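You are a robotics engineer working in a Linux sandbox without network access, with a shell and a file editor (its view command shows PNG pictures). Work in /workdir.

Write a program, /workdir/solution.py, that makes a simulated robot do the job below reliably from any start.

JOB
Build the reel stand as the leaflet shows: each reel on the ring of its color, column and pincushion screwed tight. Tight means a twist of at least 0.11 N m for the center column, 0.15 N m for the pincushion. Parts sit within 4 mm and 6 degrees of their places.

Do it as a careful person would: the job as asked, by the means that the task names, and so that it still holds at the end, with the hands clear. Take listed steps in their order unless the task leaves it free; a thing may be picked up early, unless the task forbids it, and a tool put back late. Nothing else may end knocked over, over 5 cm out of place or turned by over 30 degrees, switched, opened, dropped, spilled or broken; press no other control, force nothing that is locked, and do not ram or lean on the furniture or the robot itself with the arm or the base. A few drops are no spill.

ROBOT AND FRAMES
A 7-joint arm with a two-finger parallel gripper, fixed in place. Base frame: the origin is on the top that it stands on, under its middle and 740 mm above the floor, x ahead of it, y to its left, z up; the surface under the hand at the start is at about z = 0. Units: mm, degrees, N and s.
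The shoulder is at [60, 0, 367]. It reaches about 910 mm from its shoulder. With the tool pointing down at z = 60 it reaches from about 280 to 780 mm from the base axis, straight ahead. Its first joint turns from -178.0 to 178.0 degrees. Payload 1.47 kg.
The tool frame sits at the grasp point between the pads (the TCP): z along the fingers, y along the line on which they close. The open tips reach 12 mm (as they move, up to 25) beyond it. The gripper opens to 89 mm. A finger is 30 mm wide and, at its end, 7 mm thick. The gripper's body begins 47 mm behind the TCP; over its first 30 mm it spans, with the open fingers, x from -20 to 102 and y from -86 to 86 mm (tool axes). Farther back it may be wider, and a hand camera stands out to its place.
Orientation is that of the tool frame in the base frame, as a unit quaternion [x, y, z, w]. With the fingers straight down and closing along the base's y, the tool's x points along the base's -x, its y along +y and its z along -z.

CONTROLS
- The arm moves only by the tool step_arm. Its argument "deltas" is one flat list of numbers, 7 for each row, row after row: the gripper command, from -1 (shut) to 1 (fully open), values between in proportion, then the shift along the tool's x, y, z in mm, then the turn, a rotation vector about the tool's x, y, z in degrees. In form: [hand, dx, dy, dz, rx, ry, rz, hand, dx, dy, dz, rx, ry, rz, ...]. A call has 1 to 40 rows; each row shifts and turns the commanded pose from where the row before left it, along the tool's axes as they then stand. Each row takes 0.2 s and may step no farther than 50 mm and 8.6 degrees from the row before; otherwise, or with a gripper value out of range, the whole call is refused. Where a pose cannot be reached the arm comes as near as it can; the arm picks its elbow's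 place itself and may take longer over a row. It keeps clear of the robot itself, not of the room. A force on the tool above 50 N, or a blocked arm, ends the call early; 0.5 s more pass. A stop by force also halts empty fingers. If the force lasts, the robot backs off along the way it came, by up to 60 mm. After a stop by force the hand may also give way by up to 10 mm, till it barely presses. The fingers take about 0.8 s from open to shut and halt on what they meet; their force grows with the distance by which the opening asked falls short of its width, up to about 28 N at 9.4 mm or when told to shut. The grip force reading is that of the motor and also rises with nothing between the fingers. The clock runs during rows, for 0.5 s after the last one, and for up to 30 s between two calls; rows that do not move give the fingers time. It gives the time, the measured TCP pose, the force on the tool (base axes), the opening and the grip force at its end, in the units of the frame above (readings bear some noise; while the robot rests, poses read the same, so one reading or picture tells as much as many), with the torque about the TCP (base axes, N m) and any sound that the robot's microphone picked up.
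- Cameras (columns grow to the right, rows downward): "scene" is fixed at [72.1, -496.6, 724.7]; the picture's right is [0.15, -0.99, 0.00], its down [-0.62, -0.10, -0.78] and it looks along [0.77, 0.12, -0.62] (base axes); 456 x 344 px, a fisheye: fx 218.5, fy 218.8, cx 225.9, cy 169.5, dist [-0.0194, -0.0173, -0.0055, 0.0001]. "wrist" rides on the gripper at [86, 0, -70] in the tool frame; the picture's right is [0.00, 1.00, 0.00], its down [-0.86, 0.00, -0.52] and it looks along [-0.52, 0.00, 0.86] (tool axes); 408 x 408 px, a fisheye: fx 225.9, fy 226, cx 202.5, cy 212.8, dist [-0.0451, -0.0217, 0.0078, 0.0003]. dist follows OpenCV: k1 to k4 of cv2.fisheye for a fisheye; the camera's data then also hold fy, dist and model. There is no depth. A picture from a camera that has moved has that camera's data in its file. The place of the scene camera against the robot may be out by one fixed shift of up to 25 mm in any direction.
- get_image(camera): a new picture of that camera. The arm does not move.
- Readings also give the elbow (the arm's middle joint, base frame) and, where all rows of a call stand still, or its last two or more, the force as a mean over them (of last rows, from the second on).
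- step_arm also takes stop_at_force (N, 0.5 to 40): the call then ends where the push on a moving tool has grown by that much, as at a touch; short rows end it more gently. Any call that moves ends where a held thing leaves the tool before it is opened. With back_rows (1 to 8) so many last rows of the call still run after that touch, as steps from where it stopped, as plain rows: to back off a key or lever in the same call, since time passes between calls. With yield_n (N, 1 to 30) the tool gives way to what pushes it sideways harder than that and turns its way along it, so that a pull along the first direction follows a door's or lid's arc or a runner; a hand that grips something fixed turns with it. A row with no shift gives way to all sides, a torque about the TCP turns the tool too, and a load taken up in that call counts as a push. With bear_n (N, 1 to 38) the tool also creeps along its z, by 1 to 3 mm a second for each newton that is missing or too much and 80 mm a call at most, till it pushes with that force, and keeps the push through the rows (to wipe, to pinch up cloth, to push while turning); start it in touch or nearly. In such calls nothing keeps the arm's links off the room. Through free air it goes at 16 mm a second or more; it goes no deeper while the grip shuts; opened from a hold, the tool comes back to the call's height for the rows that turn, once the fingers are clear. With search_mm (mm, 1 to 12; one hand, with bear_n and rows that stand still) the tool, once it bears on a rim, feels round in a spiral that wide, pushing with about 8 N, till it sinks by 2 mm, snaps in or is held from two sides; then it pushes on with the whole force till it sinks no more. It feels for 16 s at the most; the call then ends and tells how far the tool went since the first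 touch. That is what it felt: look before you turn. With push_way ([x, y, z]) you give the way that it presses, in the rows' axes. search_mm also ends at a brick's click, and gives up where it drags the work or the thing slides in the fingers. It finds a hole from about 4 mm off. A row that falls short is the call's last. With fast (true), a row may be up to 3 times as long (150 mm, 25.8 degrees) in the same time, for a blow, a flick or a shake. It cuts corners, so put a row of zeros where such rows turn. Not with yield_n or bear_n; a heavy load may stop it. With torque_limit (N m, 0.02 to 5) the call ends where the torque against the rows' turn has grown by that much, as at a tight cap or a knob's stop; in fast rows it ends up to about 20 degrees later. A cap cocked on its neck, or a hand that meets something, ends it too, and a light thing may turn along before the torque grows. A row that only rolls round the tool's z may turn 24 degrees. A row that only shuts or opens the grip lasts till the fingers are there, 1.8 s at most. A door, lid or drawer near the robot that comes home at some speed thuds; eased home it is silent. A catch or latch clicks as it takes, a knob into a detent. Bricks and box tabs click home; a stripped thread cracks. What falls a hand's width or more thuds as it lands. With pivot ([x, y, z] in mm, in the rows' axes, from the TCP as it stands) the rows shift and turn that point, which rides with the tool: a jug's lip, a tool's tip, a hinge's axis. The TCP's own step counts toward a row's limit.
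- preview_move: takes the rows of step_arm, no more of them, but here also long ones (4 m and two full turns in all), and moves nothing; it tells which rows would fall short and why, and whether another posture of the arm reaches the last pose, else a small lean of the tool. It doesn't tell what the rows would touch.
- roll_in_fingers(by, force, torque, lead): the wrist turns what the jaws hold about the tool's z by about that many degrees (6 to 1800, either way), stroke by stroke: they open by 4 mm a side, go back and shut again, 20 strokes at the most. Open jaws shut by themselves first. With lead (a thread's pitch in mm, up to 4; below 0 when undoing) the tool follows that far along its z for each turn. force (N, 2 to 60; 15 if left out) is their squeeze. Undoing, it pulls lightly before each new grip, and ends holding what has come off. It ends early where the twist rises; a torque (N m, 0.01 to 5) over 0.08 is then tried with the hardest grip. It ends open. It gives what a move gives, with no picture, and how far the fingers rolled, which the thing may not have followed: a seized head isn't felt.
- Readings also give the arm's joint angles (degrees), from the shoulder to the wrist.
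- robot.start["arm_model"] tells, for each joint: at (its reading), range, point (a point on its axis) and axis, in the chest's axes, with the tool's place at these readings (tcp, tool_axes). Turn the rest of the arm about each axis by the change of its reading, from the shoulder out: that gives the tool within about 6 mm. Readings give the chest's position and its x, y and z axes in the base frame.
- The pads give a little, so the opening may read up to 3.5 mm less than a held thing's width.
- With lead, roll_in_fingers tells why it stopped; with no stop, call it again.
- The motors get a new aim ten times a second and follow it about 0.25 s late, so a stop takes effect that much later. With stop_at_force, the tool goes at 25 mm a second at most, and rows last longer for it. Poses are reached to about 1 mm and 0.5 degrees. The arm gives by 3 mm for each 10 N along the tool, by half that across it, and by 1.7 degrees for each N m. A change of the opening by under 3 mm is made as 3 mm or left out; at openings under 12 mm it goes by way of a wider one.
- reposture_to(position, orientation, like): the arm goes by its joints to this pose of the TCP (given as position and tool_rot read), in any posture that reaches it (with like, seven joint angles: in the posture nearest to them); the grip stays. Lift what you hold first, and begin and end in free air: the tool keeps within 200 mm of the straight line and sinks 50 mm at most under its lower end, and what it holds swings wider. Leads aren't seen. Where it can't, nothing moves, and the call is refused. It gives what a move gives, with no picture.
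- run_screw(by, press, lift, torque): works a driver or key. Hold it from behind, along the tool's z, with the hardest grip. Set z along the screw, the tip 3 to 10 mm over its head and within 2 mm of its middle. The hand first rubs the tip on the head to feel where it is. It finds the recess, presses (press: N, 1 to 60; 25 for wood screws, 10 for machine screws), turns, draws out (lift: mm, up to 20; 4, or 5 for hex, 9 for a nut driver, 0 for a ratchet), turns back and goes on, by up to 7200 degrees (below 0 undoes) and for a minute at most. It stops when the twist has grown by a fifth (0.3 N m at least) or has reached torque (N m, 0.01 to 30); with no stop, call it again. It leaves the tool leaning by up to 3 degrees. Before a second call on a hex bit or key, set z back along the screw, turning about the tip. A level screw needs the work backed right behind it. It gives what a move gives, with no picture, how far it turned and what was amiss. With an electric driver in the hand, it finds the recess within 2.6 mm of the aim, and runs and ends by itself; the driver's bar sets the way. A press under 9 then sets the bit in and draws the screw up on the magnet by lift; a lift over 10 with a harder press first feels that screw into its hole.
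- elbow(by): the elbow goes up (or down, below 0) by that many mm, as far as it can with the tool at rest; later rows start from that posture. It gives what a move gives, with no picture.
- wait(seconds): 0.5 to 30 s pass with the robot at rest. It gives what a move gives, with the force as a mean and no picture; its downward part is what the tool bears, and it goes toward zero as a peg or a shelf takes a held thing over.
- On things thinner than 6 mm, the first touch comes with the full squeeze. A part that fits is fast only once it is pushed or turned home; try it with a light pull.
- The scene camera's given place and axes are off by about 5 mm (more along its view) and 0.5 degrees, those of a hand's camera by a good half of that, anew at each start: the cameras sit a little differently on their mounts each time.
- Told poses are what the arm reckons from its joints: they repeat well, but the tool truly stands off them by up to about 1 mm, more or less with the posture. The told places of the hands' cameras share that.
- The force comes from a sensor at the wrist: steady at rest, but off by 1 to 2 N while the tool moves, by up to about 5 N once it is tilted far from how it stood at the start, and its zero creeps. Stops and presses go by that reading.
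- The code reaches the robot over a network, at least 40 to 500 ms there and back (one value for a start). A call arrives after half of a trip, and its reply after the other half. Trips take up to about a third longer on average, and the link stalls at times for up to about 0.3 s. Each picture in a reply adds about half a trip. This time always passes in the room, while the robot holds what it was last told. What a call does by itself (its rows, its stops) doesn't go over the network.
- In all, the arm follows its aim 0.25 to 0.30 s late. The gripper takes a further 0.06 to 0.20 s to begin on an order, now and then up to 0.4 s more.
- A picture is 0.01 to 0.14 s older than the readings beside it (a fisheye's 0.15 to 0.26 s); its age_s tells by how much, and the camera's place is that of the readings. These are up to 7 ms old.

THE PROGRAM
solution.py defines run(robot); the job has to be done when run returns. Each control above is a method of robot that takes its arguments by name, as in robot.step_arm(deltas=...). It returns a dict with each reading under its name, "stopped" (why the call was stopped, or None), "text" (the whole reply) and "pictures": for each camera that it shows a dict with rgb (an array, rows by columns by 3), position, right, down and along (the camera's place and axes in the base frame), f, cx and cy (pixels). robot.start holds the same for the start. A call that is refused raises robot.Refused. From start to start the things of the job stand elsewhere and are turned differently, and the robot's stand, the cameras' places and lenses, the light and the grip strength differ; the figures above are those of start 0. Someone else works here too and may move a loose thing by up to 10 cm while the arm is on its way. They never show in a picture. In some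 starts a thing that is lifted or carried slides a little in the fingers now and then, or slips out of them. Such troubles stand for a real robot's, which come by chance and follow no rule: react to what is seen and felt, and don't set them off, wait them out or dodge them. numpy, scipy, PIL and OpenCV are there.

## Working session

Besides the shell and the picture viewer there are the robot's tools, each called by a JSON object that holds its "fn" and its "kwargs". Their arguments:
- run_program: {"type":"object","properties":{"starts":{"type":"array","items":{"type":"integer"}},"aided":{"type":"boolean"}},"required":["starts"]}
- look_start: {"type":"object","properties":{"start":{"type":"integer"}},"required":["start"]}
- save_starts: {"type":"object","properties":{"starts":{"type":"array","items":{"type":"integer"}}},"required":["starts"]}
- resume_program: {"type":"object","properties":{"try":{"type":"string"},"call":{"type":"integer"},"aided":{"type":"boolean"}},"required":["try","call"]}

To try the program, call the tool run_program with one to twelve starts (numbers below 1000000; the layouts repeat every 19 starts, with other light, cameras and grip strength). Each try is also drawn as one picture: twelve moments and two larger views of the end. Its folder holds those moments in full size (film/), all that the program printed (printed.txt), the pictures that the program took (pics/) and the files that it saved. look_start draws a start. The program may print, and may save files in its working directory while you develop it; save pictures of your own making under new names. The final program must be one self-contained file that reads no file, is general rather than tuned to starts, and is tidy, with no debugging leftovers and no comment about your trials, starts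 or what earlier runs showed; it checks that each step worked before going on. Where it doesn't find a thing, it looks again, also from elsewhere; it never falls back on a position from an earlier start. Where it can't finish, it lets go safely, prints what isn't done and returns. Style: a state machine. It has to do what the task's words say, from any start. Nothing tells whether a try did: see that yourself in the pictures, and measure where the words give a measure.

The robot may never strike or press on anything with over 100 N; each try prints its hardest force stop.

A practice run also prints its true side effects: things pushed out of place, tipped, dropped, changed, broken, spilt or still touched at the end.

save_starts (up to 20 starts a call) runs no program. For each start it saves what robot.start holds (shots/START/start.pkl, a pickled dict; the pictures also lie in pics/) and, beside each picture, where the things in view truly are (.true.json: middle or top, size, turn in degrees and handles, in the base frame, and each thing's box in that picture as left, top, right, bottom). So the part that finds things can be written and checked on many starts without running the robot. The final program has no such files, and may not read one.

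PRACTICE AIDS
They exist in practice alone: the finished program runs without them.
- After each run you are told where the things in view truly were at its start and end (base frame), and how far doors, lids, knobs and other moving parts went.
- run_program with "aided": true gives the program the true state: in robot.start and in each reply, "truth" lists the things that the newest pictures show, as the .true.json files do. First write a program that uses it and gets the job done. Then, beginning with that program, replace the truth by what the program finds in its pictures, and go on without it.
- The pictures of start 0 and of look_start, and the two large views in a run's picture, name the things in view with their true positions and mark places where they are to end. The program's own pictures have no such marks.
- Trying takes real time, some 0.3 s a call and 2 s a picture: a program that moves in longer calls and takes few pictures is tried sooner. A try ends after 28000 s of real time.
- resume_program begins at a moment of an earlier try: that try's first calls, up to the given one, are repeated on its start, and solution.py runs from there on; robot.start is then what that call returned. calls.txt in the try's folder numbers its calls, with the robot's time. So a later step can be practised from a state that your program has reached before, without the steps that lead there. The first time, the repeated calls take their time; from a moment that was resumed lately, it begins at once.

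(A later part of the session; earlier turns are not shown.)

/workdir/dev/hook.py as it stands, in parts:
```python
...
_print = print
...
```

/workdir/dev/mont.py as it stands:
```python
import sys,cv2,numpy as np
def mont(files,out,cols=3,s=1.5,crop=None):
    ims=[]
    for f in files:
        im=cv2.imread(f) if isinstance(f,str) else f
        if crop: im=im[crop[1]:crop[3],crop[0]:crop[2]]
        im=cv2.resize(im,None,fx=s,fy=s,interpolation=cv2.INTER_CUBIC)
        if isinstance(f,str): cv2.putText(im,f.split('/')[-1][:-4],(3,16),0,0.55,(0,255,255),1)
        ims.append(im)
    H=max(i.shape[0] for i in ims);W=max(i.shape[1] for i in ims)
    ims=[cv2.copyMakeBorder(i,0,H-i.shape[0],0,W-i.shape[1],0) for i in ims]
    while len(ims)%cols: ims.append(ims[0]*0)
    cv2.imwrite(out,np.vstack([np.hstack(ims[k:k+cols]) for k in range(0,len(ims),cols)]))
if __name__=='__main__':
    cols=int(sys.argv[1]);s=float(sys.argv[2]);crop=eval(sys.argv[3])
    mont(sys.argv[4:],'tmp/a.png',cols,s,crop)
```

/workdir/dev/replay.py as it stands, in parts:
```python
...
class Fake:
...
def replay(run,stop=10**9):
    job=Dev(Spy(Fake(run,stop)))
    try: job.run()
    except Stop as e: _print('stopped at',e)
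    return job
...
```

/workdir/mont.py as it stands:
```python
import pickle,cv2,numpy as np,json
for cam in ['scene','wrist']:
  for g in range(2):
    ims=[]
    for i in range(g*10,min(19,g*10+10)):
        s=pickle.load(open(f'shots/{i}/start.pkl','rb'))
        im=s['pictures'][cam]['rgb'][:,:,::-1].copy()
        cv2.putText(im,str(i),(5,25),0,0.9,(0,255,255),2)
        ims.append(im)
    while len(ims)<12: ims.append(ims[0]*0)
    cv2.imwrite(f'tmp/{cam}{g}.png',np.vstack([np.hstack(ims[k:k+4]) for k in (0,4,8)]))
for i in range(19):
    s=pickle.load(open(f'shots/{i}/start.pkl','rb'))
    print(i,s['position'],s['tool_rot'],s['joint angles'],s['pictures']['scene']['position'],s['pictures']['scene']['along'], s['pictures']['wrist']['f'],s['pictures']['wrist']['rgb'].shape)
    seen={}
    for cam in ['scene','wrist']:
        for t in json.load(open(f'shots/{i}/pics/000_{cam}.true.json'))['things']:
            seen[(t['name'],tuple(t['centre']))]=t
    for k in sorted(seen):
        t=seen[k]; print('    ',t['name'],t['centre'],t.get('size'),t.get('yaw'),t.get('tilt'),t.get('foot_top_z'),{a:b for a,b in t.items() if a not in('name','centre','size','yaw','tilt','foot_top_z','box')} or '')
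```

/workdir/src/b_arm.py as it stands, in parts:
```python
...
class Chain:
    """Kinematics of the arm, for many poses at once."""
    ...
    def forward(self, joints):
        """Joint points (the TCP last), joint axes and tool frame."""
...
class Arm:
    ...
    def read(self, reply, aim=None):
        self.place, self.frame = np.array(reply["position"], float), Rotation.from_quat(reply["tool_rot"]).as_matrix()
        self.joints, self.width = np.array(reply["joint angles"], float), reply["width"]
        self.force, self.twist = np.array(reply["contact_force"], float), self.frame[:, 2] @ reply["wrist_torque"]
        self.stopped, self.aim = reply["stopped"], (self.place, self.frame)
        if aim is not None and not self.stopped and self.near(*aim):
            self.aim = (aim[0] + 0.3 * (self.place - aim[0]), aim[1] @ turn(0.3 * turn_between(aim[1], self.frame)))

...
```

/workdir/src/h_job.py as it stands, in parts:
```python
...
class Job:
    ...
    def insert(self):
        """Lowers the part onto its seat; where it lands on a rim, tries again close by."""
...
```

View /workdir/tmp/a.png

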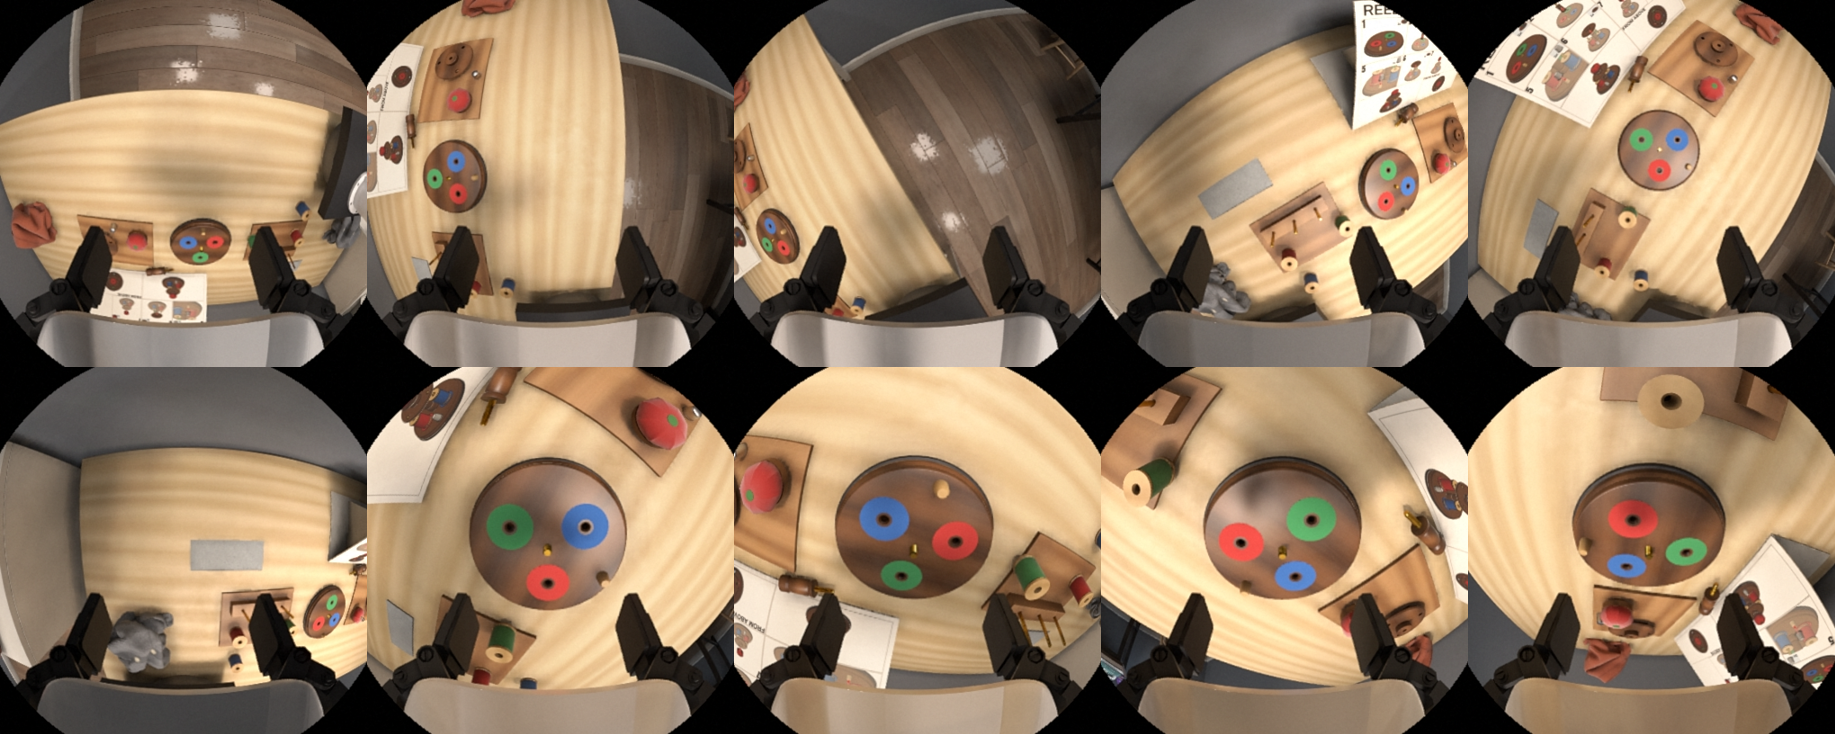

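```bash
cd /workdir; export OMP_NUM_THREADS=1 OPENBLAS_NUM_THREADS=1; sed -n 1,18p dev/data.py; cat > tmp/v2.py <<'E'
exec(open('/workdir/dev/replay.py').read())
f=Fake('018_start0'); ch=Chain(f.start['arm_model'])
for k,(n,r) in enumerate(f.rec):
    if not isinstance(r,str) and 'joint angles' in r and (r['stopped'] or k in (3,12,18)):
        _print(k,n,np.array(r['joint angles']),ch.forward(np.array([r['joint angles']]))[0][0,3:].round().tolist())
E
python3 tmp/v2.py; ls shots; python3 mont.py 2>/dev/null; python3 - <<'E'
import sys; sys.path.insert(0,'/workdir/dev')
from mont import mont
import glob
fs=[glob.glob(f'/workdir/shots/{k}/pics/*scene.png')[0] for k in range(19)]
mont(fs,'/workdir/tmp/a.png',5,0.95,(30,0,430,344))
E
```

```text
import sys,glob,pickle,time,os
sys.path.insert(0,'/workdir/dev')
from mont import mont
import numpy as np
np.set_printoptions(precision=2,suppress=True,linewidth=200)
exec(''.join(open(f).read() for f in sorted(glob.glob('/workdir/src/[a-g]_*.py'))))
DATA={int(f.split('start')[1].split('/')[0]):f for f in sorted(glob.glob('/workdir/runs/01[23]_start*/data.pkl'))}
def tfoot(d):
    t=d['truth']['stand foot'][0]; return Body(FOOT,[*t['centre'][:2],0],turn(UP*(t['yaw']+90.)))
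def load(n,verbose=False):
    d=pickle.load(open(DATA[n],'rb')); f=f'/workdir/tmp/mount{n}.npy'
    if verbose or not os.path.exists(f):
        vs=[View(s['pic'],s['w'],np.zeros(6)) for s in d['shots'] if s['tag'] in('foot','high')]
        m,foot,e=calibrate(tfoot(d),vs,np.zeros(6)); np.save(f,m); print(n,m,foot.place-tfoot(d).place,round(e,2))
    m=np.load(f); d['mount']=m
    d['views']=[View(s['pic'],s['w'],m) for s in d['shots']]
    for v,s in zip(d['views'],d['shots']): v.tag=s['tag']
    return d
3 reposture_to [-91.4 -25.    1.5 147.4   1.   37.8  -0.7] [[63.0, 76.0, 655.0], [62.0, -254.0, 537.0], [62.0, -254.0, 537.0], [61.0, -359.0, 471.0], [61.0, -410.0, 330.0]]
12 step_arm [-31.4 -24.9   1.4 147.4   0.8  37.5  -0.4] [[-4.0, 41.0, 655.0], [281.0, -126.0, 536.0], [281.0, -126.0, 536.0], [371.0, -180.0, 471.0], [415.0, -205.0, 330.0]]
18 reposture_to [ -1.8 -24.8   1.8 147.3   1.3  37.7  -1. ] [[-15.0, 4.0, 655.0], [315.0, 1.0, 536.0], [315.0, 1.0, 536.0], [420.0, 0.0, 471.0], [470.0, 0.0, 330.0]]
36 reposture_to [ -8.8  31.2  -6.2 107.5 -18.7  35.6 -97.8] [[253.0, -36.0, 591.0], [527.0, -116.0, 385.0], [527.0, -116.0, 385.0], [609.0, -140.0, 297.0], [618.0, -180.0, 152.0]]
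37 step_arm [  -9.3   17.5   -4.2   97.6  -15.6   59.7 -104.7] [[196.0, -26.0, 631.0], [529.0, -107.0, 556.0], [529.0, -107.0, 556.0], [609.0, -140.0, 468.0], [615.0, -181.0, 324.0]]
38 step_arm [  -9.3   17.6   -4.2   97.6  -15.5   60.3 -104.9] [[196.0, -26.0, 631.0], [529.0, -107.0, 555.0], [529.0, -107.0, 555.0], [608.0, -140.0, 466.0], [613.0, -180.0, 322.0]]
39 step_arm [  -9.3   17.6   -4.1   97.6  -15.5   60.7 -105.1] [[196.0, -26.0, 630.0], [530.0, -106.0, 555.0], [530.0, -106.0, 555.0], [608.0, -139.0, 466.0], [611.0, -179.0, 321.0]]
40 step_arm [  -9.4   17.6   -4.1   97.5  -15.4   61.2 -105.2] [[196.0, -26.0, 630.0], [530.0, -107.0, 556.0], [530.0, -107.0, 556.0], [607.0, -140.0, 466.0], [610.0, -180.0, 321.0]]
41 step_arm [  -9.4   17.6   -4.1   97.5  -15.3   61.8 -105.3] [[196.0, -26.0, 630.0], [530.0, -107.0, 556.0], [530.0, -107.0, 556.0], [606.0, -140.0, 465.0], [607.0, -180.0, 320.0]]
42 step_arm [  -9.4   17.6   -4.    97.5  -15.3   62.3 -105.4] [[196.0, -26.0, 630.0], [530.0, -106.0, 556.0], [530.0, -106.0, 556.0], [605.0, -140.0, 464.0], [605.0, -179.0, 320.0]]
43 step_arm [  -9.4   17.6   -4.    97.5  -15.2   62.8 -105.6] [[196.0, -26.0, 630.0], [530.0, -106.0, 556.0], [530.0, -106.0, 556.0], [604.0, -140.0, 463.0], [603.0, -178.0, 319.0]]
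0
1
10
11
12
13
14
15
16
17
18
19
2
20
21
22
23
24
25
26
3
33
38
4
5
52
6
7
8
9
0 [-35.3, -473.2, 311.0] [-0.003, 1.0, 0.001, -0.001] [-99.9, 3.4, -1.5, 115.6, -0.1, 61.0, 78.3] [  72.1 -496.6  724.7] [ 0.7715  0.1203 -0.6248] 225.9 (408, 408, 3)
     brass rod [332.0, -134.0, 52.0] [6.0, 6.0, 87.0] 91.0 0 [8.0, 95.0] 
     center column [406.0, -541.0, 13.0] [27.0, 26.0, 90.0] 12.0 90 [-6.0, 32.0] 
     cotton reel [166.0, -140.0, 23.0] [35.0, 33.0, 46.0] 74.0 0 [0.0, 46.0] 
     cotton reel [260.0, -130.0, 31.0] [35.0, 33.0, 46.0] 16.0 0 [8.0, 54.0] 
     cotton reel [267.0, -272.0, 31.0] [35.0, 33.0, 46.0] -14.0 0 [8.0, 54.0] 
     pincushion [253.0, -590.0, 31.0] [56.0, 56.0, 45.0] 85.0 0 [8.0, 53.0] 
     stand foot [280.0, -420.0, 21.0] [172.0, 172.0, 41.0] -90.0 0 [0.0, 41.0] 
     thimble [220.0, -653.0, 19.0] [20.0, 19.0, 22.0] 85.0 0 [8.0, 31.0] 
     top plate [288.0, -709.0, 26.0] [108.0, 106.0, 18.0] -95.0 0 [17.0, 35.0] 
1 [461.1, -39.2, 266.5] [0.0, 1.0, 0.0, 0.0] [79.3, -43.4, -75.2, 133.1, -45.6, 68.3, -150.1] [ 45.1 486.7 717.7] [-0.1731 -0.4639 -0.8688] 225.9 (408, 408, 3)
     brass rod [629.0, 162.0, 52.0] [6.0, 6.0, 87.0] 45.0 0 [8.0, 95.0] 
     brass rod [665.0, 198.0, 52.0] [6.0, 6.0, 87.0] 45.0 0 [8.0, 95.0] 
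     brass rod [700.0, 233.0, 52.0] [6.0, 6.0, 87.0] 45.0 0 [8.0, 95.0] 
     center column [363.0, -216.0, 13.0] [27.0, 26.0, 90.0] 138.0 90 [0.0, 26.0] 
     cotton reel [641.0, 364.0, 23.0] [35.0, 33.0, 46.0] 175.0 0 [0.0, 46.0] 
     cotton reel [708.0, 319.0, 27.0] [35.0, 33.0, 46.0] 179.0 14 [-2.0, 55.0] 
     cotton reel [755.0, 211.0, 23.0] [35.0, 33.0, 46.0] -109.0 0 [0.0, 46.0] 
     pincushion [311.0, -4.0, 31.0] [56.0, 56.0, 45.0] 54.0 0 [8.0, 53.0] 
     reel board [636.0, 226.0, 16.0] [190.0, 150.0, 32.0] -135.0 0 [0.0, 32.0] 
     stand foot [467.0, 71.0, 21.0] [172.0, 172.0, 41.0] -135.0 0 [0.0, 41.0] 
     stand leaflet [466.0, -309.0, 133.0] [420.0, 193.0, 265.0] -136.0 0 [0.0, 265.0] 
     thimble [251.0, -41.0, 19.0] [20.0, 19.0, 22.0] 54.0 0 [8.0, 31.0] 
     top parts board [307.0, -87.0, 9.0] [220.0, 180.0, 17.0] -126.0 0 [0.0, 17.0] 
     top plate [280.0, -124.0, 26.0] [108.0, 106.0, 18.0] -126.0 0 [17.0, 35.0] 
2 [533.5, 29.9, 252.1] [0.001, 1.0, 0.0, 0.001] [-72.4, 41.9, 87.6, 119.6, -46.5, 66.9, -143.1] [  51.  -471.9  577.5] [ 0.0367  0.9838 -0.1757] 225.9 (408, 408, 3)
     brass rod [453.0, 57.0, 52.0] [6.0, 6.0, 87.0] 45.0 0 [8.0, 95.0] 
     brass rod [488.0, 92.0, 52.0] [6.0, 6.0, 87.0] 45.0 0 [8.0, 95.0] 
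     brass rod [523.0, 127.0, 52.0] [6.0, 6.0, 87.0] 45.0 0 [8.0, 95.0] 
     center column [241.0, -294.0, 13.0] [27.0, 26.0, 90.0] 126.0 90 [0.0, 27.0] 
     cotton reel [317.0, 103.0, 23.0] [35.0, 33.0, 46.0] 135.0 0 [0.0, 46.0] 
     cotton reel [513.0, 246.0, 23.0] [35.0, 33.0, 46.0] 37.0 0 [0.0, 46.0] 
     cotton reel [572.0, 203.0, 23.0] [35.0, 33.0, 46.0] 173.0 0 [0.0, 46.0] 
     grey cardigan [639.0, 363.0, 28.0] None None None None {'corners': [[539.0, 369.0, 6.0], [624.0, 258.0, 3.0], [710.0, 338.0, 8.0], [605.0, 451.0, 36.0]], 'top_z': 92.0, 'own_corners': [[697.0, 410.0, 3.0], [633.0, 258.0, 3.0], [600.0, 326.0, 5.0], [600.0, 405.0, 2.0]], 'lies_open': 0.16, 'neck': [699.0, 342.0, 2.0]}
     pincushion [150.0, -129.0, 31.0] [56.0, 56.0, 45.0] 48.0 0 [8.0, 53.0] 
     reel board [460.0, 120.0, 16.0] [190.0, 150.0, 32.0] -135.0 0 [0.0, 32.0] 
     small neck band [635.0, 69.0, 2.0] None None None None {'corners': [[672.0, 152.0, 1.0], [554.0, 37.0, 1.0], [603.0, -11.0, 2.0], [719.0, 105.0, 1.0]], 'top_z': 3.0, 'own_corners': [[554.0, 37.0, 1.0], [600.0, -10.0, 1.0], [603.0, -11.0, 2.0], [555.0, 35.0, 3.0]], 'lies_open': 0.56}
     stand foot [290.0, -35.0, 21.0] [172.0, 172.0, 41.0] -135.0 0 [0.0, 41.0] 
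     thimble [86.0, -159.0, 19.0] [20.0, 19.0, 22.0] 48.0 0 [8.0, 31.0] 
     top plate [105.0, -245.0, 26.0] [108.0, 106.0, 18.0] -132.0 0 [17.0, 35.0] 
3 [441.3, 140.4, 343.8] [0.0, 1.0, 0.001, 0.0] [95.7, -34.2, -63.3, 125.8, -31.5, 73.7, -133.3] [243.5 484.3 586.4] [ 0.8253 -0.5487  0.1335] 225.9 (408, 408, 3)
     brass rod [540.0, 121.0, 52.0] [6.0, 6.0, 87.0] 41.0 0 [8.0, 95.0] 
     brass rod [578.0, 154.0, 52.0] [6.0, 6.0, 87.0] 41.0 0 [8.0, 95.0] 
     brass rod [615.0, 187.0, 52.0] [6.0, 6.0, 87.0] 41.0 0 [8.0, 95.0] 
     center column [321.0, -119.0, 21.0] [27.0, 26.0, 90.0] 174.0 90 [8.0, 34.0] 
     cotton reel [460.0, 271.0, 23.0] [35.0, 33.0, 46.0] 23.0 0 [0.0, 46.0] 
     cotton reel [506.0, 337.0, 23.0] [35.0, 33.0, 46.0] 56.0 0 [0.0, 46.0] 
     cotton reel [508.0, 155.0, 31.0] [35.0, 33.0, 46.0] -27.0 0 [8.0, 54.0] 
     pincushion [223.0, -67.0, 31.0] [56.0, 56.0, 45.0] 45.0 0 [8.0, 53.0] 
     reel board [551.0, 184.0, 16.0] [190.0, 150.0, 32.0] -139.0 0 [0.0, 32.0] 
     small neck band [705.0, 139.0, 2.0] None None None None {'corners': [[743.0, 222.0, 1.0], [625.0, 108.0, 1.0], [673.0, 60.0, 2.0], [790.0, 176.0, 1.0]], 'top_z': 3.0, 'own_corners': [[625.0, 108.0, 1.0], [671.0, 61.0, 1.0], [673.0, 60.0, 2.0], [626.0, 106.0, 3.0]], 'lies_open': 0.56}
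     stand foot [361.0, 35.0, 21.0] [172.0, 172.0, 41.0] -135.0 0 [0.0, 41.0] 
     thimble [158.0, -94.0, 19.0] [20.0, 19.0, 22.0] 45.0 0 [8.0, 31.0] 
     top plate [173.0, -180.0, 26.0] [108.0, 106.0, 18.0] -135.0 0 [17.0, 35.0] 
4 [167.4, -332.1, 266.8] [0.0, 1.0, 0.001, 0.0] [-76.5, -18.9, 4.3, 146.5, 1.7, 52.5, 106.5] [  57.4 -475.2  570.4] [ 0.2585  0.8672 -0.4255] 225.9 (408, 408, 3)
     brass rod [518.0, -337.0, 52.0] [6.0, 6.0, 87.0] -1.0 0 [8.0, 95.0] 
     brass rod [568.0, -337.0, 52.0] [6.0, 6.0, 87.0] -1.0 0 [8.0, 95.0] 
     brass rod [618.0, -338.0, 52.0] [6.0, 6.0, 87.0] -1.0 0 [8.0, 95.0] 
     center column [158.0, -410.0, 13.0] [27.0, 26.0, 90.0] -63.0 90 [-5.0, 31.0] 
     cotton reel [456.0, -268.0, 23.0] [35.0, 33.0, 46.0] -23.0 0 [0.0, 46.0] 
     cotton reel [601.0, -181.0, 23.0] [35.0, 33.0, 46.0] 60.0 0 [0.0, 46.0] 
     cotton reel [693.0, -283.0, 17.0] [35.0, 33.0, 46.0] 98.0 90 [-7.0, 40.0] 
     orange shorts [-195.0, -225.0, 42.0] None None None None {'corners': [[-129.0, -158.0, 5.0], [-255.0, -158.0, 24.0], [-260.0, -296.0, 2.0], [-142.0, -299.0, 17.0]], 'top_z': 136.0, 'own_corners': [[-167.0, -177.0, 1.0], [-251.0, -211.0, 1.0], [-219.0, -263.0, 4.0], [-170.0, -262.0, 1.0]], 'lies_open': 0.19, 'neck': [-175.0, -299.0, 2.0]}
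     pincushion [170.0, -248.0, 31.0] [56.0, 56.0, 45.0] 2.0 0 [8.0, 53.0] 
     stand foot [330.0, -280.0, 21.0] [172.0, 172.0, 41.0] 180.0 0 [0.0, 41.0] 
     stand leaflet [125.0, -539.0, 133.0] [420.0, 193.0, 265.0] -180.0 0 [0.0, 265.0] 
     thimble [104.0, -223.0, 19.0] [20.0, 19.0, 22.0] 2.0 0 [8.0, 31.0] 
     top parts board [101.0, -295.0, 9.0] [220.0, 180.0, 17.0] -178.0 0 [0.0, 17.0] 
     top plate [56.0, -296.0, 26.0] [108.0, 106.0, 18.0] -178.0 0 [17.0, 35.0] 
5 [461.0, -39.9, 282.9] [0.0, 1.0, 0.0, 0.001] [75.6, -38.6, -72.0, 132.3, -40.0, 67.4, -153.9] [ 216.8 -485.   558.5] [-0.1109  0.5273 -0.8424] 225.9 (408, 408, 3)
     brass rod [488.0, 21.0, 52.0] [6.0, 6.0, 87.0] 45.0 0 [8.0, 95.0] 
     brass rod [523.0, 56.0, 52.0] [6.0, 6.0, 87.0] 45.0 0 [8.0, 95.0] 
     brass rod [559.0, 92.0, 52.0] [6.0, 6.0, 87.0] 45.0 0 [8.0, 95.0] 
     center column [231.0, -381.0, 13.0] [27.0, 26.0, 90.0] -70.0 90 [0.0, 27.0] 
     cotton reel [418.0, 141.0, 27.0] [35.0, 33.0, 46.0] 162.0 15 [-1.0, 55.0] 
     cotton reel [585.0, 188.0, 23.0] [35.0, 33.0, 46.0] 85.0 0 [0.0, 46.0] 
     cotton reel [625.0, 46.0, 19.0] [35.0, 33.0, 46.0] -127.0 85 [-7.0, 44.0] 
     pincushion [187.0, -173.0, 31.0] [56.0, 56.0, 45.0] 45.0 0 [8.0, 53.0] 
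     reel board [495.0, 85.0, 16.0] [190.0, 150.0, 32.0] -135.0 0 [0.0, 32.0] 
     small neck band [671.0, 33.0, 2.0] None None None None {'corners': [[708.0, 116.0, 1.0], [590.0, 2.0, 1.0], [639.0, -47.0, 2.0], [755.0, 70.0, 1.0]], 'top_z': 3.0, 'own_corners': [[590.0, 2.0, 1.0], [636.0, -46.0, 1.0], [639.0, -47.0, 2.0], [591.0, -1.0, 3.0]], 'lies_open': 0.56}
     stand foot [325.0, -71.0, 21.0] [172.0, 172.0, 41.0] -135.0 0 [0.0, 41.0] 
     top plate [138.0, -286.0, 26.0] [108.0, 106.0, 18.0] -135.0 0 [17.0, 35.0] 
6 [148.5, -399.5, 348.7] [0.0, 1.0, 0.0, 0.0] [-82.8, -12.3, 4.9, 126.4, 1.2, 65.9, 101.5] [397.5 498.3 714.2] [-0.087  -0.0599 -0.9944] 225.9 (408, 408, 3)
     brass rod [660.0, -330.0, 52.0] [6.0, 6.0, 87.0] 0.0 0 [8.0, 95.0] 
     center column [221.0, -413.0, 13.0] [27.0, 26.0, 90.0] -74.0 90 [0.0, 26.0] 
     cotton reel [527.0, -196.0, 23.0] [35.0, 33.0, 46.0] 165.0 0 [0.0, 46.0] 
     cotton reel [748.0, -276.0, 23.0] [35.0, 33.0, 46.0] -179.0 0 [0.0, 46.0] 
     cotton reel [748.0, -171.0, 23.0] [35.0, 33.0, 46.0] 149.0 0 [0.0, 46.0] 
     pincushion [207.0, -243.0, 31.0] [56.0, 56.0, 45.0] -1.0 0 [8.0, 53.0] 
     stand foot [380.0, -280.0, 21.0] [172.0, 172.0, 41.0] 180.0 0 [0.0, 41.0] 
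     stand leaflet [194.0, -556.0, 133.0] [420.0, 193.0, 265.0] 177.0 0 [0.0, 265.0] 
     thimble [142.0, -216.0, 19.0] [20.0, 19.0, 22.0] -1.0 0 [8.0, 31.0] 
     top parts board [137.0, -287.0, 9.0] [220.0, 180.0, 17.0] 179.0 0 [0.0, 17.0] 
     top plate [92.0, -287.0, 26.0] [108.0, 106.0, 18.0] 179.0 0 [17.0, 35.0] 
7 [432.4, 313.7, 297.8] [0.0, 1.0, 0.0, 0.0] [31.6, 4.9, 8.7, 116.1, -0.9, 59.0, -139.2] [ 234.4 -475.5  579.7] [ 0.5028  0.8589 -0.0973] 225.9 (408, 408, 3)
     brass rod [572.0, 82.0, 52.0] [6.0, 6.0, 87.0] 49.0 0 [8.0, 95.0] 
     brass rod [605.0, 120.0, 52.0] [6.0, 6.0, 87.0] 49.0 0 [8.0, 95.0] 
     brass rod [638.0, 157.0, 52.0] [6.0, 6.0, 87.0] 49.0 0 [8.0, 95.0] 
     cotton reel [444.0, 94.0, 27.0] [35.0, 33.0, 46.0] -108.0 54 [-4.0, 58.0] 
     cotton reel [492.0, 226.0, 23.0] [35.0, 33.0, 46.0] 15.0 0 [0.0, 46.0] 
     cotton reel [557.0, 309.0, 23.0] [35.0, 33.0, 46.0] 83.0 0 [0.0, 46.0] 
     grey cardigan [745.0, 399.0, 28.0] None None None None {'corners': [[645.0, 404.0, 6.0], [731.0, 293.0, 3.0], [816.0, 373.0, 8.0], [711.0, 487.0, 36.0]], 'top_z': 92.0, 'own_corners': [[803.0, 445.0, 3.0], [739.0, 293.0, 3.0], [706.0, 361.0, 5.0], [706.0, 440.0, 2.0]], 'lies_open': 0.16, 'neck': [805.0, 377.0, 2.0]}
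     pincushion [258.0, -103.0, 31.0] [56.0, 56.0, 45.0] 45.0 0 [8.0, 53.0] 
     reel board [575.0, 146.0, 16.0] [190.0, 150.0, 32.0] -131.0 0 [0.0, 32.0] 
     stand foot [396.0, 0.0, 21.0] [172.0, 172.0, 41.0] -135.0 0 [0.0, 41.0] 
     thimble [193.0, -129.0, 19.0] [20.0, 19.0, 22.0] 45.0 0 [8.0, 31.0] 
     top plate [209.0, -216.0, 26.0] [108.0, 106.0, 18.0] -135.0 0 [17.0, 35.0] 
8 [475.8, 61.7, 352.7] [0.0, 1.0, -0.001, 0.0] [90.2, -35.9, -67.2, 121.7, -33.8, 76.6, -143.6] [  72.  -483.4  575.1] [ 0.7701  0.5824 -0.2603] 225.9 (408, 408, 3)
     brass rod [554.0, -337.0, 52.0] [6.0, 6.0, 87.0] 2.0 0 [8.0, 95.0] 
     brass rod [604.0, -335.0, 52.0] [6.0, 6.0, 87.0] 2.0 0 [8.0, 95.0] 
     brass rod [654.0, -333.0, 52.0] [6.0, 6.0, 87.0] 2.0 0 [8.0, 95.0] 
     center column [194.0, -341.0, 21.0] [27.0, 26.0, 90.0] -98.0 90 [8.0, 34.0] 
     cotton reel [552.0, -197.0, 23.0] [35.0, 33.0, 46.0] 149.0 0 [0.0, 46.0] 
     cotton reel [704.0, -184.0, 23.0] [35.0, 33.0, 46.0] 28.0 0 [0.0, 46.0] 
     cotton reel [732.0, -305.0, 17.0] [35.0, 33.0, 46.0] 103.0 90 [-5.0, 38.0] 
     pincushion [208.0, -257.0, 31.0] [56.0, 56.0, 45.0] 2.0 0 [8.0, 53.0] 
     thimble [142.0, -233.0, 19.0] [20.0, 19.0, 22.0] 2.0 0 [8.0, 31.0] 
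     top plate [95.0, -306.0, 26.0] [108.0, 106.0, 18.0] -178.0 0 [17.0, 35.0] 
9 [328.2, -397.4, 295.7] [0.0, 1.0, 0.0, 0.0] [-54.1, 3.7, -1.9, 117.9, 0.1, 58.4, 123.9] [413.7 481.3 725.8] [ 0.4795 -0.6539 -0.5852] 225.9 (408, 408, 3)
     brass rod [510.0, -330.0, 52.0] [6.0, 6.0, 87.0] 0.0 0 [8.0, 95.0] 
     brass rod [560.0, -330.0, 52.0] [6.0, 6.0, 87.0] 0.0 0 [8.0, 95.0] 
     brass rod [610.0, -330.0, 52.0] [6.0, 6.0, 87.0] 0.0 0 [8.0, 95.0] 
     center column [173.0, -398.0, 19.0] [27.0, 26.0, 90.0] -131.0 82 [0.0, 39.0] 
     cotton reel [512.0, -174.0, 17.0] [35.0, 33.0, 46.0] 4.0 90 [-5.0, 38.0] 
     cotton reel [581.0, -247.0, 31.0] [35.0, 33.0, 46.0] 173.0 0 [8.0, 54.0] 
     cotton reel [646.0, -287.0, 31.0] [35.0, 33.0, 46.0] 20.0 0 [8.0, 54.0] 
     pincushion [160.0, -255.0, 31.0] [56.0, 56.0, 45.0] 0.0 0 [8.0, 53.0] 
     reel board [560.0, -290.0, 16.0] [190.0, 150.0, 32.0] -180.0 0 [0.0, 32.0] 
     small neck band [647.0, -450.0, 2.0] None None None None {'corners': [[733.0, -418.0, 1.0], [568.0, -415.0, 1.0], [568.0, -484.0, 2.0], [733.0, -484.0, 1.0]], 'top_z': 3.0, 'own_corners': [[568.0, -415.0, 1.0], [567.0, -481.0, 1.0], [568.0, -484.0, 2.0], [568.0, -418.0, 3.0]], 'lies_open': 0.56}
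     stand foot [330.0, -280.0, 21.0] [172.0, 172.0, 41.0] 180.0 0 [0.0, 41.0] 
     stand leaflet [58.0, -559.0, 133.0] [420.0, 193.0, 265.0] 178.0 0 [0.0, 265.0] 
     thimble [95.0, -228.0, 19.0] [20.0, 19.0, 22.0] 0.0 0 [8.0, 31.0] 
     top parts board [90.0, -300.0, 9.0] [220.0, 180.0, 17.0] 180.0 0 [0.0, 17.0] 
     top plate [45.0, -300.0, 26.0] [108.0, 106.0, 18.0] 180.0 0 [17.0, 35.0] 
10 [477.4, 63.4, 331.0] [0.0, 1.0, 0.0, 0.0] [91.4, -35.6, -70.0, 124.0, -34.9, 73.2, -143.1] [ 231.4 -495.4  556.7] [ 0.3992  0.1613 -0.9026] 225.9 (408, 408, 3)
     brass rod [560.0, -330.0, 52.0] [6.0, 6.0, 87.0] 0.0 0 [8.0, 95.0] 
     brass rod [610.0, -330.0, 52.0] [6.0, 6.0, 87.0] 0.0 0 [8.0, 95.0] 
     brass rod [660.0, -330.0, 52.0] [6.0, 6.0, 87.0] 0.0 0 [8.0, 95.0] 
     center column [250.0, -405.0, 13.0] [27.0, 26.0, 90.0] -44.0 90 [-5.0, 31.0] 
     cotton reel [491.0, -398.0, 17.0] [35.0, 33.0, 46.0] 101.0 90 [0.0, 33.0] 
     cotton reel [627.0, -263.0, 31.0] [35.0, 33.0, 46.0] 111.0 0 [8.0, 54.0] 
     cotton reel [747.0, -308.0, 23.0] [35.0, 33.0, 46.0] 13.0 0 [0.0, 46.0] 
     pincushion [214.0, -245.0, 31.0] [56.0, 56.0, 45.0] -3.0 0 [8.0, 53.0] 
     thimble [151.0, -215.0, 19.0] [20.0, 19.0, 22.0] -3.0 0 [8.0, 31.0] 
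     top plate [97.0, -284.0, 26.0] [108.0, 106.0, 18.0] 177.0 0 [17.0, 35.0] 
11 [436.6, -153.5, 333.4] [0.0, 1.0, 0.0, 0.0] [-59.3, -14.9, 34.4, 128.6, 9.3, 64.0, 150.1] [238.7 487.5 565. ] [ 0.6554 -0.4371 -0.6159] 225.9 (408, 408, 3)
     brass rod [523.0, 127.0, 52.0] [6.0, 6.0, 87.0] 45.0 0 [8.0, 95.0] 
     brass rod [559.0, 162.0, 52.0] [6.0, 6.0, 87.0] 45.0 0 [8.0, 95.0] 
     brass rod [594.0, 198.0, 52.0] [6.0, 6.0, 87.0] 45.0 0 [8.0, 95.0] 
     center column [215.0, -265.0, 21.0] [27.0, 26.0, 90.0] 172.0 90 [6.0, 36.0] 
     cotton reel [469.0, 266.0, 26.0] [35.0, 33.0, 46.0] 178.0 15 [-2.0, 55.0] 
     cotton reel [511.0, 185.0, 31.0] [35.0, 33.0, 46.0] 62.0 0 [8.0, 54.0] 
     cotton reel [681.0, 168.0, 19.0] [35.0, 33.0, 46.0] -108.0 84 [-5.0, 43.0] 
     pincushion [214.0, -54.0, 31.0] [56.0, 56.0, 45.0] 53.0 0 [8.0, 53.0] 
     stand foot [361.0, 35.0, 21.0] [172.0, 172.0, 41.0] -135.0 0 [0.0, 41.0] 
     stand leaflet [364.0, -331.0, 133.0] [420.0, 193.0, 265.0] -137.0 0 [0.0, 265.0] 
     thimble [153.0, -89.0, 19.0] [20.0, 19.0, 22.0] 53.0 0 [8.0, 31.0] 
     top parts board [207.0, -137.0, 9.0] [220.0, 180.0, 17.0] -127.0 0 [0.0, 17.0] 
     top plate [180.0, -173.0, 26.0] [108.0, 106.0, 18.0] -127.0 0 [17.0, 35.0] 
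12 [514.6, -142.8, 248.7] [-0.001, 1.0, 0.0, 0.0] [-123.3, -62.5, 84.4, 117.3, 63.0, 82.2, 119.9] [ 222.9 -475.1  568.9] [ 0.1028  0.8721 -0.4785] 225.9 (408, 408, 3)
     brass rod [460.0, -330.0, 52.0] [6.0, 6.0, 87.0] 0.0 0 [8.0, 95.0] 
     brass rod [510.0, -330.0, 52.0] [6.0, 6.0, 87.0] 0.0 0 [8.0, 95.0] 
     brass rod [560.0, -330.0, 52.0] [6.0, 6.0, 87.0] 0.0 0 [8.0, 95.0] 
     center column [249.0, -407.0, 13.0] [27.0, 26.0, 90.0] -89.0 90 [0.0, 26.0] 
     cotton reel [436.0, -186.0, 17.0] [35.0, 33.0, 46.0] -171.0 90 [0.0, 33.0] 
     cotton reel [504.0, -276.0, 31.0] [35.0, 33.0, 46.0] -132.0 0 [8.0, 54.0] 
     cotton reel [511.0, -172.0, 23.0] [35.0, 33.0, 46.0] 178.0 0 [0.0, 46.0] 
     grey cardigan [809.0, -245.0, 28.0] None None None None {'corners': [[742.0, -170.0, 6.0], [724.0, -309.0, 3.0], [841.0, -313.0, 8.0], [847.0, -159.0, 36.0]], 'top_z': 92.0, 'own_corners': [[883.0, -253.0, 3.0], [730.0, -315.0, 3.0], [754.0, -244.0, 5.0], [811.0, -188.0, 2.0]], 'lies_open': 0.16, 'neck': [836.0, -303.0, 2.0]}
     pincushion [115.0, -265.0, 31.0] [56.0, 56.0, 45.0] -1.0 0 [8.0, 53.0] 
     reel board [510.0, -290.0, 16.0] [190.0, 150.0, 32.0] -180.0 0 [0.0, 32.0] 
     small neck band [597.0, -450.0, 2.0] None None None None {'corners': [[683.0, -418.0, 1.0], [518.0, -415.0, 1.0], [518.0, -484.0, 2.0], [683.0, -484.0, 1.0]], 'top_z': 3.0, 'own_corners': [[518.0, -415.0, 1.0], [517.0, -481.0, 1.0], [518.0, -484.0, 2.0], [518.0, -418.0, 3.0]], 'lies_open': 0.56}
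     stand foot [280.0, -280.0, 21.0] [172.0, 172.0, 41.0] 180.0 0 [0.0, 41.0] 
     thimble [50.0, -237.0, 19.0] [20.0, 19.0, 22.0] -1.0 0 [8.0, 31.0] 
     top plate [-1.0, -308.0, 26.0] [108.0, 106.0, 18.0] 179.0 0 [17.0, 35.0] 
13 [352.6, -276.5, 328.2] [0.0, 1.0, 0.0, 0.0] [-50.0, -12.8, 6.2, 130.2, 1.5, 62.5, 135.3] [420.8 486.1 728.7] [ 0.7284 -0.4853 -0.4837] 225.9 (408, 408, 3)
     brass rod [560.0, -330.0, 52.0] [6.0, 6.0, 87.0] 0.0 0 [8.0, 95.0] 
     brass rod [610.0, -330.0, 52.0] [6.0, 6.0, 87.0] 0.0 0 [8.0, 95.0] 
     brass rod [660.0, -330.0, 52.0] [6.0, 6.0, 87.0] 0.0 0 [8.0, 95.0] 
     center column [209.0, -357.0, 21.0] [27.0, 26.0, 90.0] 176.0 79 [0.0, 43.0] 
     cotton reel [486.0, -224.0, 17.0] [35.0, 33.0, 46.0] 90.0 90 [-7.0, 40.0] 
     cotton reel [651.0, -189.0, 23.0] [35.0, 33.0, 46.0] 113.0 0 [0.0, 46.0] 
     cotton reel [725.0, -255.0, 23.0] [35.0, 33.0, 46.0] 148.0 0 [0.0, 46.0] 
     pincushion [208.0, -221.0, 31.0] [56.0, 56.0, 45.0] 8.0 0 [8.0, 53.0] 
     reel board [610.0, -290.0, 16.0] [190.0, 150.0, 32.0] 180.0 0 [0.0, 32.0] 
     stand foot [380.0, -280.0, 21.0] [172.0, 172.0, 41.0] -180.0 0 [0.0, 41.0] 
     stand leaflet [122.0, -523.0, 133.0] [420.0, 193.0, 265.0] -177.0 0 [0.0, 265.0] 
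     thimble [140.0, -203.0, 19.0] [20.0, 19.0, 22.0] 8.0 0 [8.0, 31.0] 
     top parts board [145.0, -275.0, 9.0] [220.0, 180.0, 17.0] -172.0 0 [0.0, 17.0] 
     top plate [101.0, -282.0, 26.0] [108.0, 106.0, 18.0] -172.0 0 [17.0, 35.0] 
14 [276.8, 242.0, 276.1] [0.0, 1.0, 0.0, 0.0] [40.9, -25.3, 7.0, 149.9, 3.6, 55.3, -134.9] [239.6 503.1 562. ] [ 0.6857  0.1077 -0.7198] 225.9 (408, 408, 3)
     brass rod [280.0, 410.0, 52.0] [6.0, 6.0, 87.0] 90.0 0 [8.0, 95.0] 
     brass rod [280.0, 460.0, 52.0] [6.0, 6.0, 87.0] 90.0 0 [8.0, 95.0] 
     brass rod [280.0, 510.0, 52.0] [6.0, 6.0, 87.0] 90.0 0 [8.0, 95.0] 
     center column [373.0, -11.0, 13.0] [27.0, 26.0, 90.0] 144.0 90 [-5.0, 31.0] 
     cotton reel [174.0, 466.0, 31.0] [35.0, 33.0, 46.0] -152.0 0 [8.0, 54.0] 
     cotton reel [215.0, 584.0, 17.0] [35.0, 33.0, 46.0] -173.0 90 [-7.0, 40.0] 
     cotton reel [241.0, 390.0, 31.0] [35.0, 33.0, 46.0] -136.0 0 [8.0, 54.0] 
     pincushion [357.0, 86.0, 28.0] [56.0, 56.0, 45.0] 11.0 40 [-12.0, 68.0] 
     reel board [240.0, 460.0, 16.0] [190.0, 150.0, 32.0] -90.0 0 [0.0, 32.0] 
     small neck band [400.0, 548.0, 2.0] None None None None {'corners': [[368.0, 633.0, 1.0], [365.0, 468.0, 1.0], [434.0, 469.0, 2.0], [434.0, 633.0, 1.0]], 'top_z': 3.0, 'own_corners': [[365.0, 468.0, 1.0], [431.0, 468.0, 1.0], [434.0, 469.0, 2.0], [367.0, 468.0, 3.0]], 'lies_open': 0.56}
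     stand foot [230.0, 230.0, 21.0] [172.0, 172.0, 41.0] -90.0 0 [0.0, 41.0] 
     stand leaflet [505.0, -8.0, 133.0] [420.0, 193.0, 265.0] -94.0 0 [0.0, 265.0] 
     thimble [178.0, -5.0, 19.0] [20.0, 19.0, 22.0] 90.0 0 [8.0, 31.0] 
     top parts board [250.0, -10.0, 9.0] [220.0, 180.0, 17.0] -90.0 0 [0.0, 17.0] 
     top plate [250.0, -55.0, 26.0] [108.0, 106.0, 18.0] -90.0 0 [17.0, 35.0] 
15 [393.1, 122.6, 354.2] [-0.002, 1.0, -0.001, 0.001] [73.9, -34.5, -44.3, 134.1, -24.5, 73.6, -137.7] [ 70.3 507.9 564. ] [ 0.7106  0.2791 -0.6459] 225.9 (408, 408, 3)
     brass rod [330.0, 460.0, 52.0] [6.0, 6.0, 87.0] 90.0 0 [8.0, 95.0] 
     brass rod [330.0, 510.0, 52.0] [6.0, 6.0, 87.0] 90.0 0 [8.0, 95.0] 
     brass rod [330.0, 560.0, 52.0] [6.0, 6.0, 87.0] 90.0 0 [8.0, 95.0] 
     center column [307.0, 180.0, 15.0] [27.0, 26.0, 90.0] -68.0 99 [-9.0, 39.0] 
     cotton reel [182.0, 650.0, 23.0] [35.0, 33.0, 46.0] 127.0 0 [0.0, 46.0] 
     cotton reel [196.0, 491.0, 27.0] [35.0, 33.0, 46.0] 125.0 16 [-2.0, 55.0] 
     cotton reel [345.0, 380.0, 17.0] [35.0, 33.0, 46.0] 18.0 90 [0.0, 33.0] 
     pincushion [250.0, 113.0, 31.0] [56.0, 56.0, 45.0] 87.0 0 [8.0, 53.0] 
     stand foot [280.0, 280.0, 21.0] [172.0, 172.0, 41.0] -90.0 0 [0.0, 41.0] 
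     stand leaflet [539.0, 42.0, 133.0] [420.0, 193.0, 265.0] -83.0 0 [0.0, 265.0] 
     thimble [219.0, 50.0, 19.0] [20.0, 19.0, 22.0] 87.0 0 [8.0, 31.0] 
     top parts board [291.0, 41.0, 9.0] [220.0, 180.0, 17.0] -93.0 0 [0.0, 17.0] 
     top plate [288.0, -4.0, 26.0] [108.0, 106.0, 18.0] -93.0 0 [17.0, 35.0] 
16 [371.4, 291.2, 267.7] [-0.001, 1.0, 0.0, 0.0] [36.7, -4.1, 6.3, 131.8, 0.6, 52.2, -137.4] [ 63.7 642.  718.8] [ 0.4795 -0.2805 -0.8315] 225.9 (408, 408, 3)
     brass rod [330.0, 460.0, 52.0] [6.0, 6.0, 87.0] 90.0 0 [8.0, 95.0] 
     brass rod [330.0, 510.0, 52.0] [6.0, 6.0, 87.0] 90.0 0 [8.0, 95.0] 
     brass rod [330.0, 560.0, 52.0] [6.0, 6.0, 87.0] 90.0 0 [8.0, 95.0] 
     center column [377.0, -7.0, 21.0] [27.0, 26.0, 90.0] -148.0 90 [6.0, 36.0] 
     cotton reel [210.0, 386.0, 17.0] [35.0, 33.0, 46.0] 172.0 90 [0.0, 33.0] 
     cotton reel [232.0, 499.0, 31.0] [35.0, 33.0, 46.0] 123.0 0 [8.0, 54.0] 
     cotton reel [257.0, 640.0, 23.0] [35.0, 33.0, 46.0] 167.0 0 [0.0, 46.0] 
     pincushion [245.0, 111.0, 31.0] [56.0, 56.0, 45.0] 92.0 0 [8.0, 53.0] 
     reel board [290.0, 510.0, 16.0] [190.0, 150.0, 32.0] -90.0 0 [0.0, 32.0] 
     small neck band [450.0, 598.0, 2.0] None None None None {'corners': [[418.0, 683.0, 1.0], [415.0, 518.0, 1.0], [484.0, 519.0, 2.0], [484.0, 683.0, 1.0]], 'top_z': 3.0, 'own_corners': [[415.0, 518.0, 1.0], [481.0, 518.0, 1.0], [484.0, 519.0, 2.0], [417.0, 518.0, 3.0]], 'lies_open': 0.56}
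     stand foot [280.0, 280.0, 21.0] [172.0, 172.0, 41.0] -90.0 0 [0.0, 41.0] 
     stand leaflet [567.0, 49.0, 133.0] [420.0, 193.0, 265.0] -91.0 0 [0.0, 265.0] 
     thimble [219.0, 45.0, 19.0] [20.0, 19.0, 22.0] 92.0 0 [8.0, 31.0] 
     top parts board [292.0, 42.0, 9.0] [220.0, 180.0, 17.0] -88.0 0 [0.0, 17.0] 
     top plate [293.0, -3.0, 26.0] [108.0, 106.0, 18.0] -88.0 0 [17.0, 35.0] 
17 [399.5, 158.9, 273.8] [0.0, 1.0, 0.0, 0.0] [72.4, -20.5, -45.2, 140.7, -17.6, 55.3, -140.7] [221.1 621.8 586.4] [ 0.0385 -0.99    0.1357] 225.9 (408, 408, 3)
     brass rod [557.0, 82.0, 52.0] [6.0, 6.0, 87.0] 36.0 0 [8.0, 95.0] 
     brass rod [597.0, 111.0, 52.0] [6.0, 6.0, 87.0] 36.0 0 [8.0, 95.0] 
     brass rod [637.0, 141.0, 52.0] [6.0, 6.0, 87.0] 36.0 0 [8.0, 95.0] 
     center column [294.0, -239.0, 21.0] [27.0, 26.0, 90.0] 30.0 90 [8.0, 34.0] 
     cotton reel [530.0, 266.0, 23.0] [35.0, 33.0, 46.0] 151.0 0 [0.0, 46.0] 
     cotton reel [541.0, 191.0, 31.0] [35.0, 33.0, 46.0] 71.0 0 [8.0, 54.0] 
     cotton reel [691.0, 173.0, 27.0] [35.0, 33.0, 46.0] 65.0 16 [-2.0, 56.0] 
     pincushion [264.0, -103.0, 31.0] [56.0, 56.0, 45.0] 35.0 0 [8.0, 53.0] 
     reel board [573.0, 143.0, 16.0] [190.0, 150.0, 32.0] -144.0 0 [0.0, 32.0] 
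     small neck band [741.0, 104.0, 2.0] None None None None {'corners': [[778.0, 187.0, 1.0], [660.0, 73.0, 1.0], [709.0, 24.0, 2.0], [825.0, 140.0, 1.0]], 'top_z': 3.0, 'own_corners': [[660.0, 73.0, 1.0], [706.0, 25.0, 1.0], [709.0, 24.0, 2.0], [661.0, 70.0, 3.0]], 'lies_open': 0.56}
     stand foot [396.0, 0.0, 21.0] [172.0, 172.0, 41.0] -135.0 0 [0.0, 41.0] 
     thimble [196.0, -119.0, 19.0] [20.0, 19.0, 22.0] 35.0 0 [8.0, 31.0] 
     top plate [196.0, -206.0, 26.0] [108.0, 106.0, 18.0] -145.0 0 [17.0, 35.0] 
18 [500.7, -185.4, 278.7] [0.0, 1.0, 0.0, 0.0] [-11.7, 4.7, -11.3, 119.8, 1.1, 55.6, 156.3] [ 221.1 -475.8  567.4] [ 0.0376  0.8483 -0.5282] 225.9 (408, 408, 3)
     brass rod [579.0, -342.0, 52.0] [6.0, 6.0, 87.0] 6.0 0 [8.0, 95.0] 
     brass rod [629.0, -337.0, 52.0] [6.0, 6.0, 87.0] 6.0 0 [8.0, 95.0] 
     brass rod [678.0, -332.0, 52.0] [6.0, 6.0, 87.0] 6.0 0 [8.0, 95.0] 
     center column [183.0, -367.0, 21.0] [27.0, 26.0, 90.0] 4.0 90 [8.0, 34.0] 
     cotton reel [511.0, -336.0, 23.0] [35.0, 33.0, 46.0] -88.0 0 [0.0, 46.0] 
     cotton reel [621.0, -226.0, 31.0] [35.0, 33.0, 46.0] -75.0 0 [8.0, 54.0] 
     cotton reel [708.0, -278.0, 31.0] [35.0, 33.0, 46.0] -140.0 0 [8.0, 54.0] 
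     pincushion [206.0, -263.0, 31.0] [56.0, 56.0, 45.0] 4.0 0 [8.0, 53.0] 
     reel board [625.0, -297.0, 16.0] [190.0, 150.0, 32.0] -174.0 0 [0.0, 32.0] 
     small neck band [697.0, -450.0, 2.0] None None None None {'corners': [[783.0, -418.0, 1.0], [618.0, -415.0, 1.0], [618.0, -484.0, 2.0], [783.0, -484.0, 1.0]], 'top_z': 3.0, 'own_corners': [[618.0, -415.0, 1.0], [617.0, -481.0, 1.0], [618.0, -484.0, 2.0], [618.0, -418.0, 3.0]], 'lies_open': 0.56}
     stand foot [380.0, -280.0, 21.0] [172.0, 172.0, 41.0] 180.0 0 [0.0, 41.0] 
     thimble [139.0, -240.0, 19.0] [20.0, 19.0, 22.0] 4.0 0 [8.0, 31.0] 
     top plate [94.0, -315.0, 26.0] [108.0, 106.0, 18.0] -176.0 0 [17.0, 35.0] 
```

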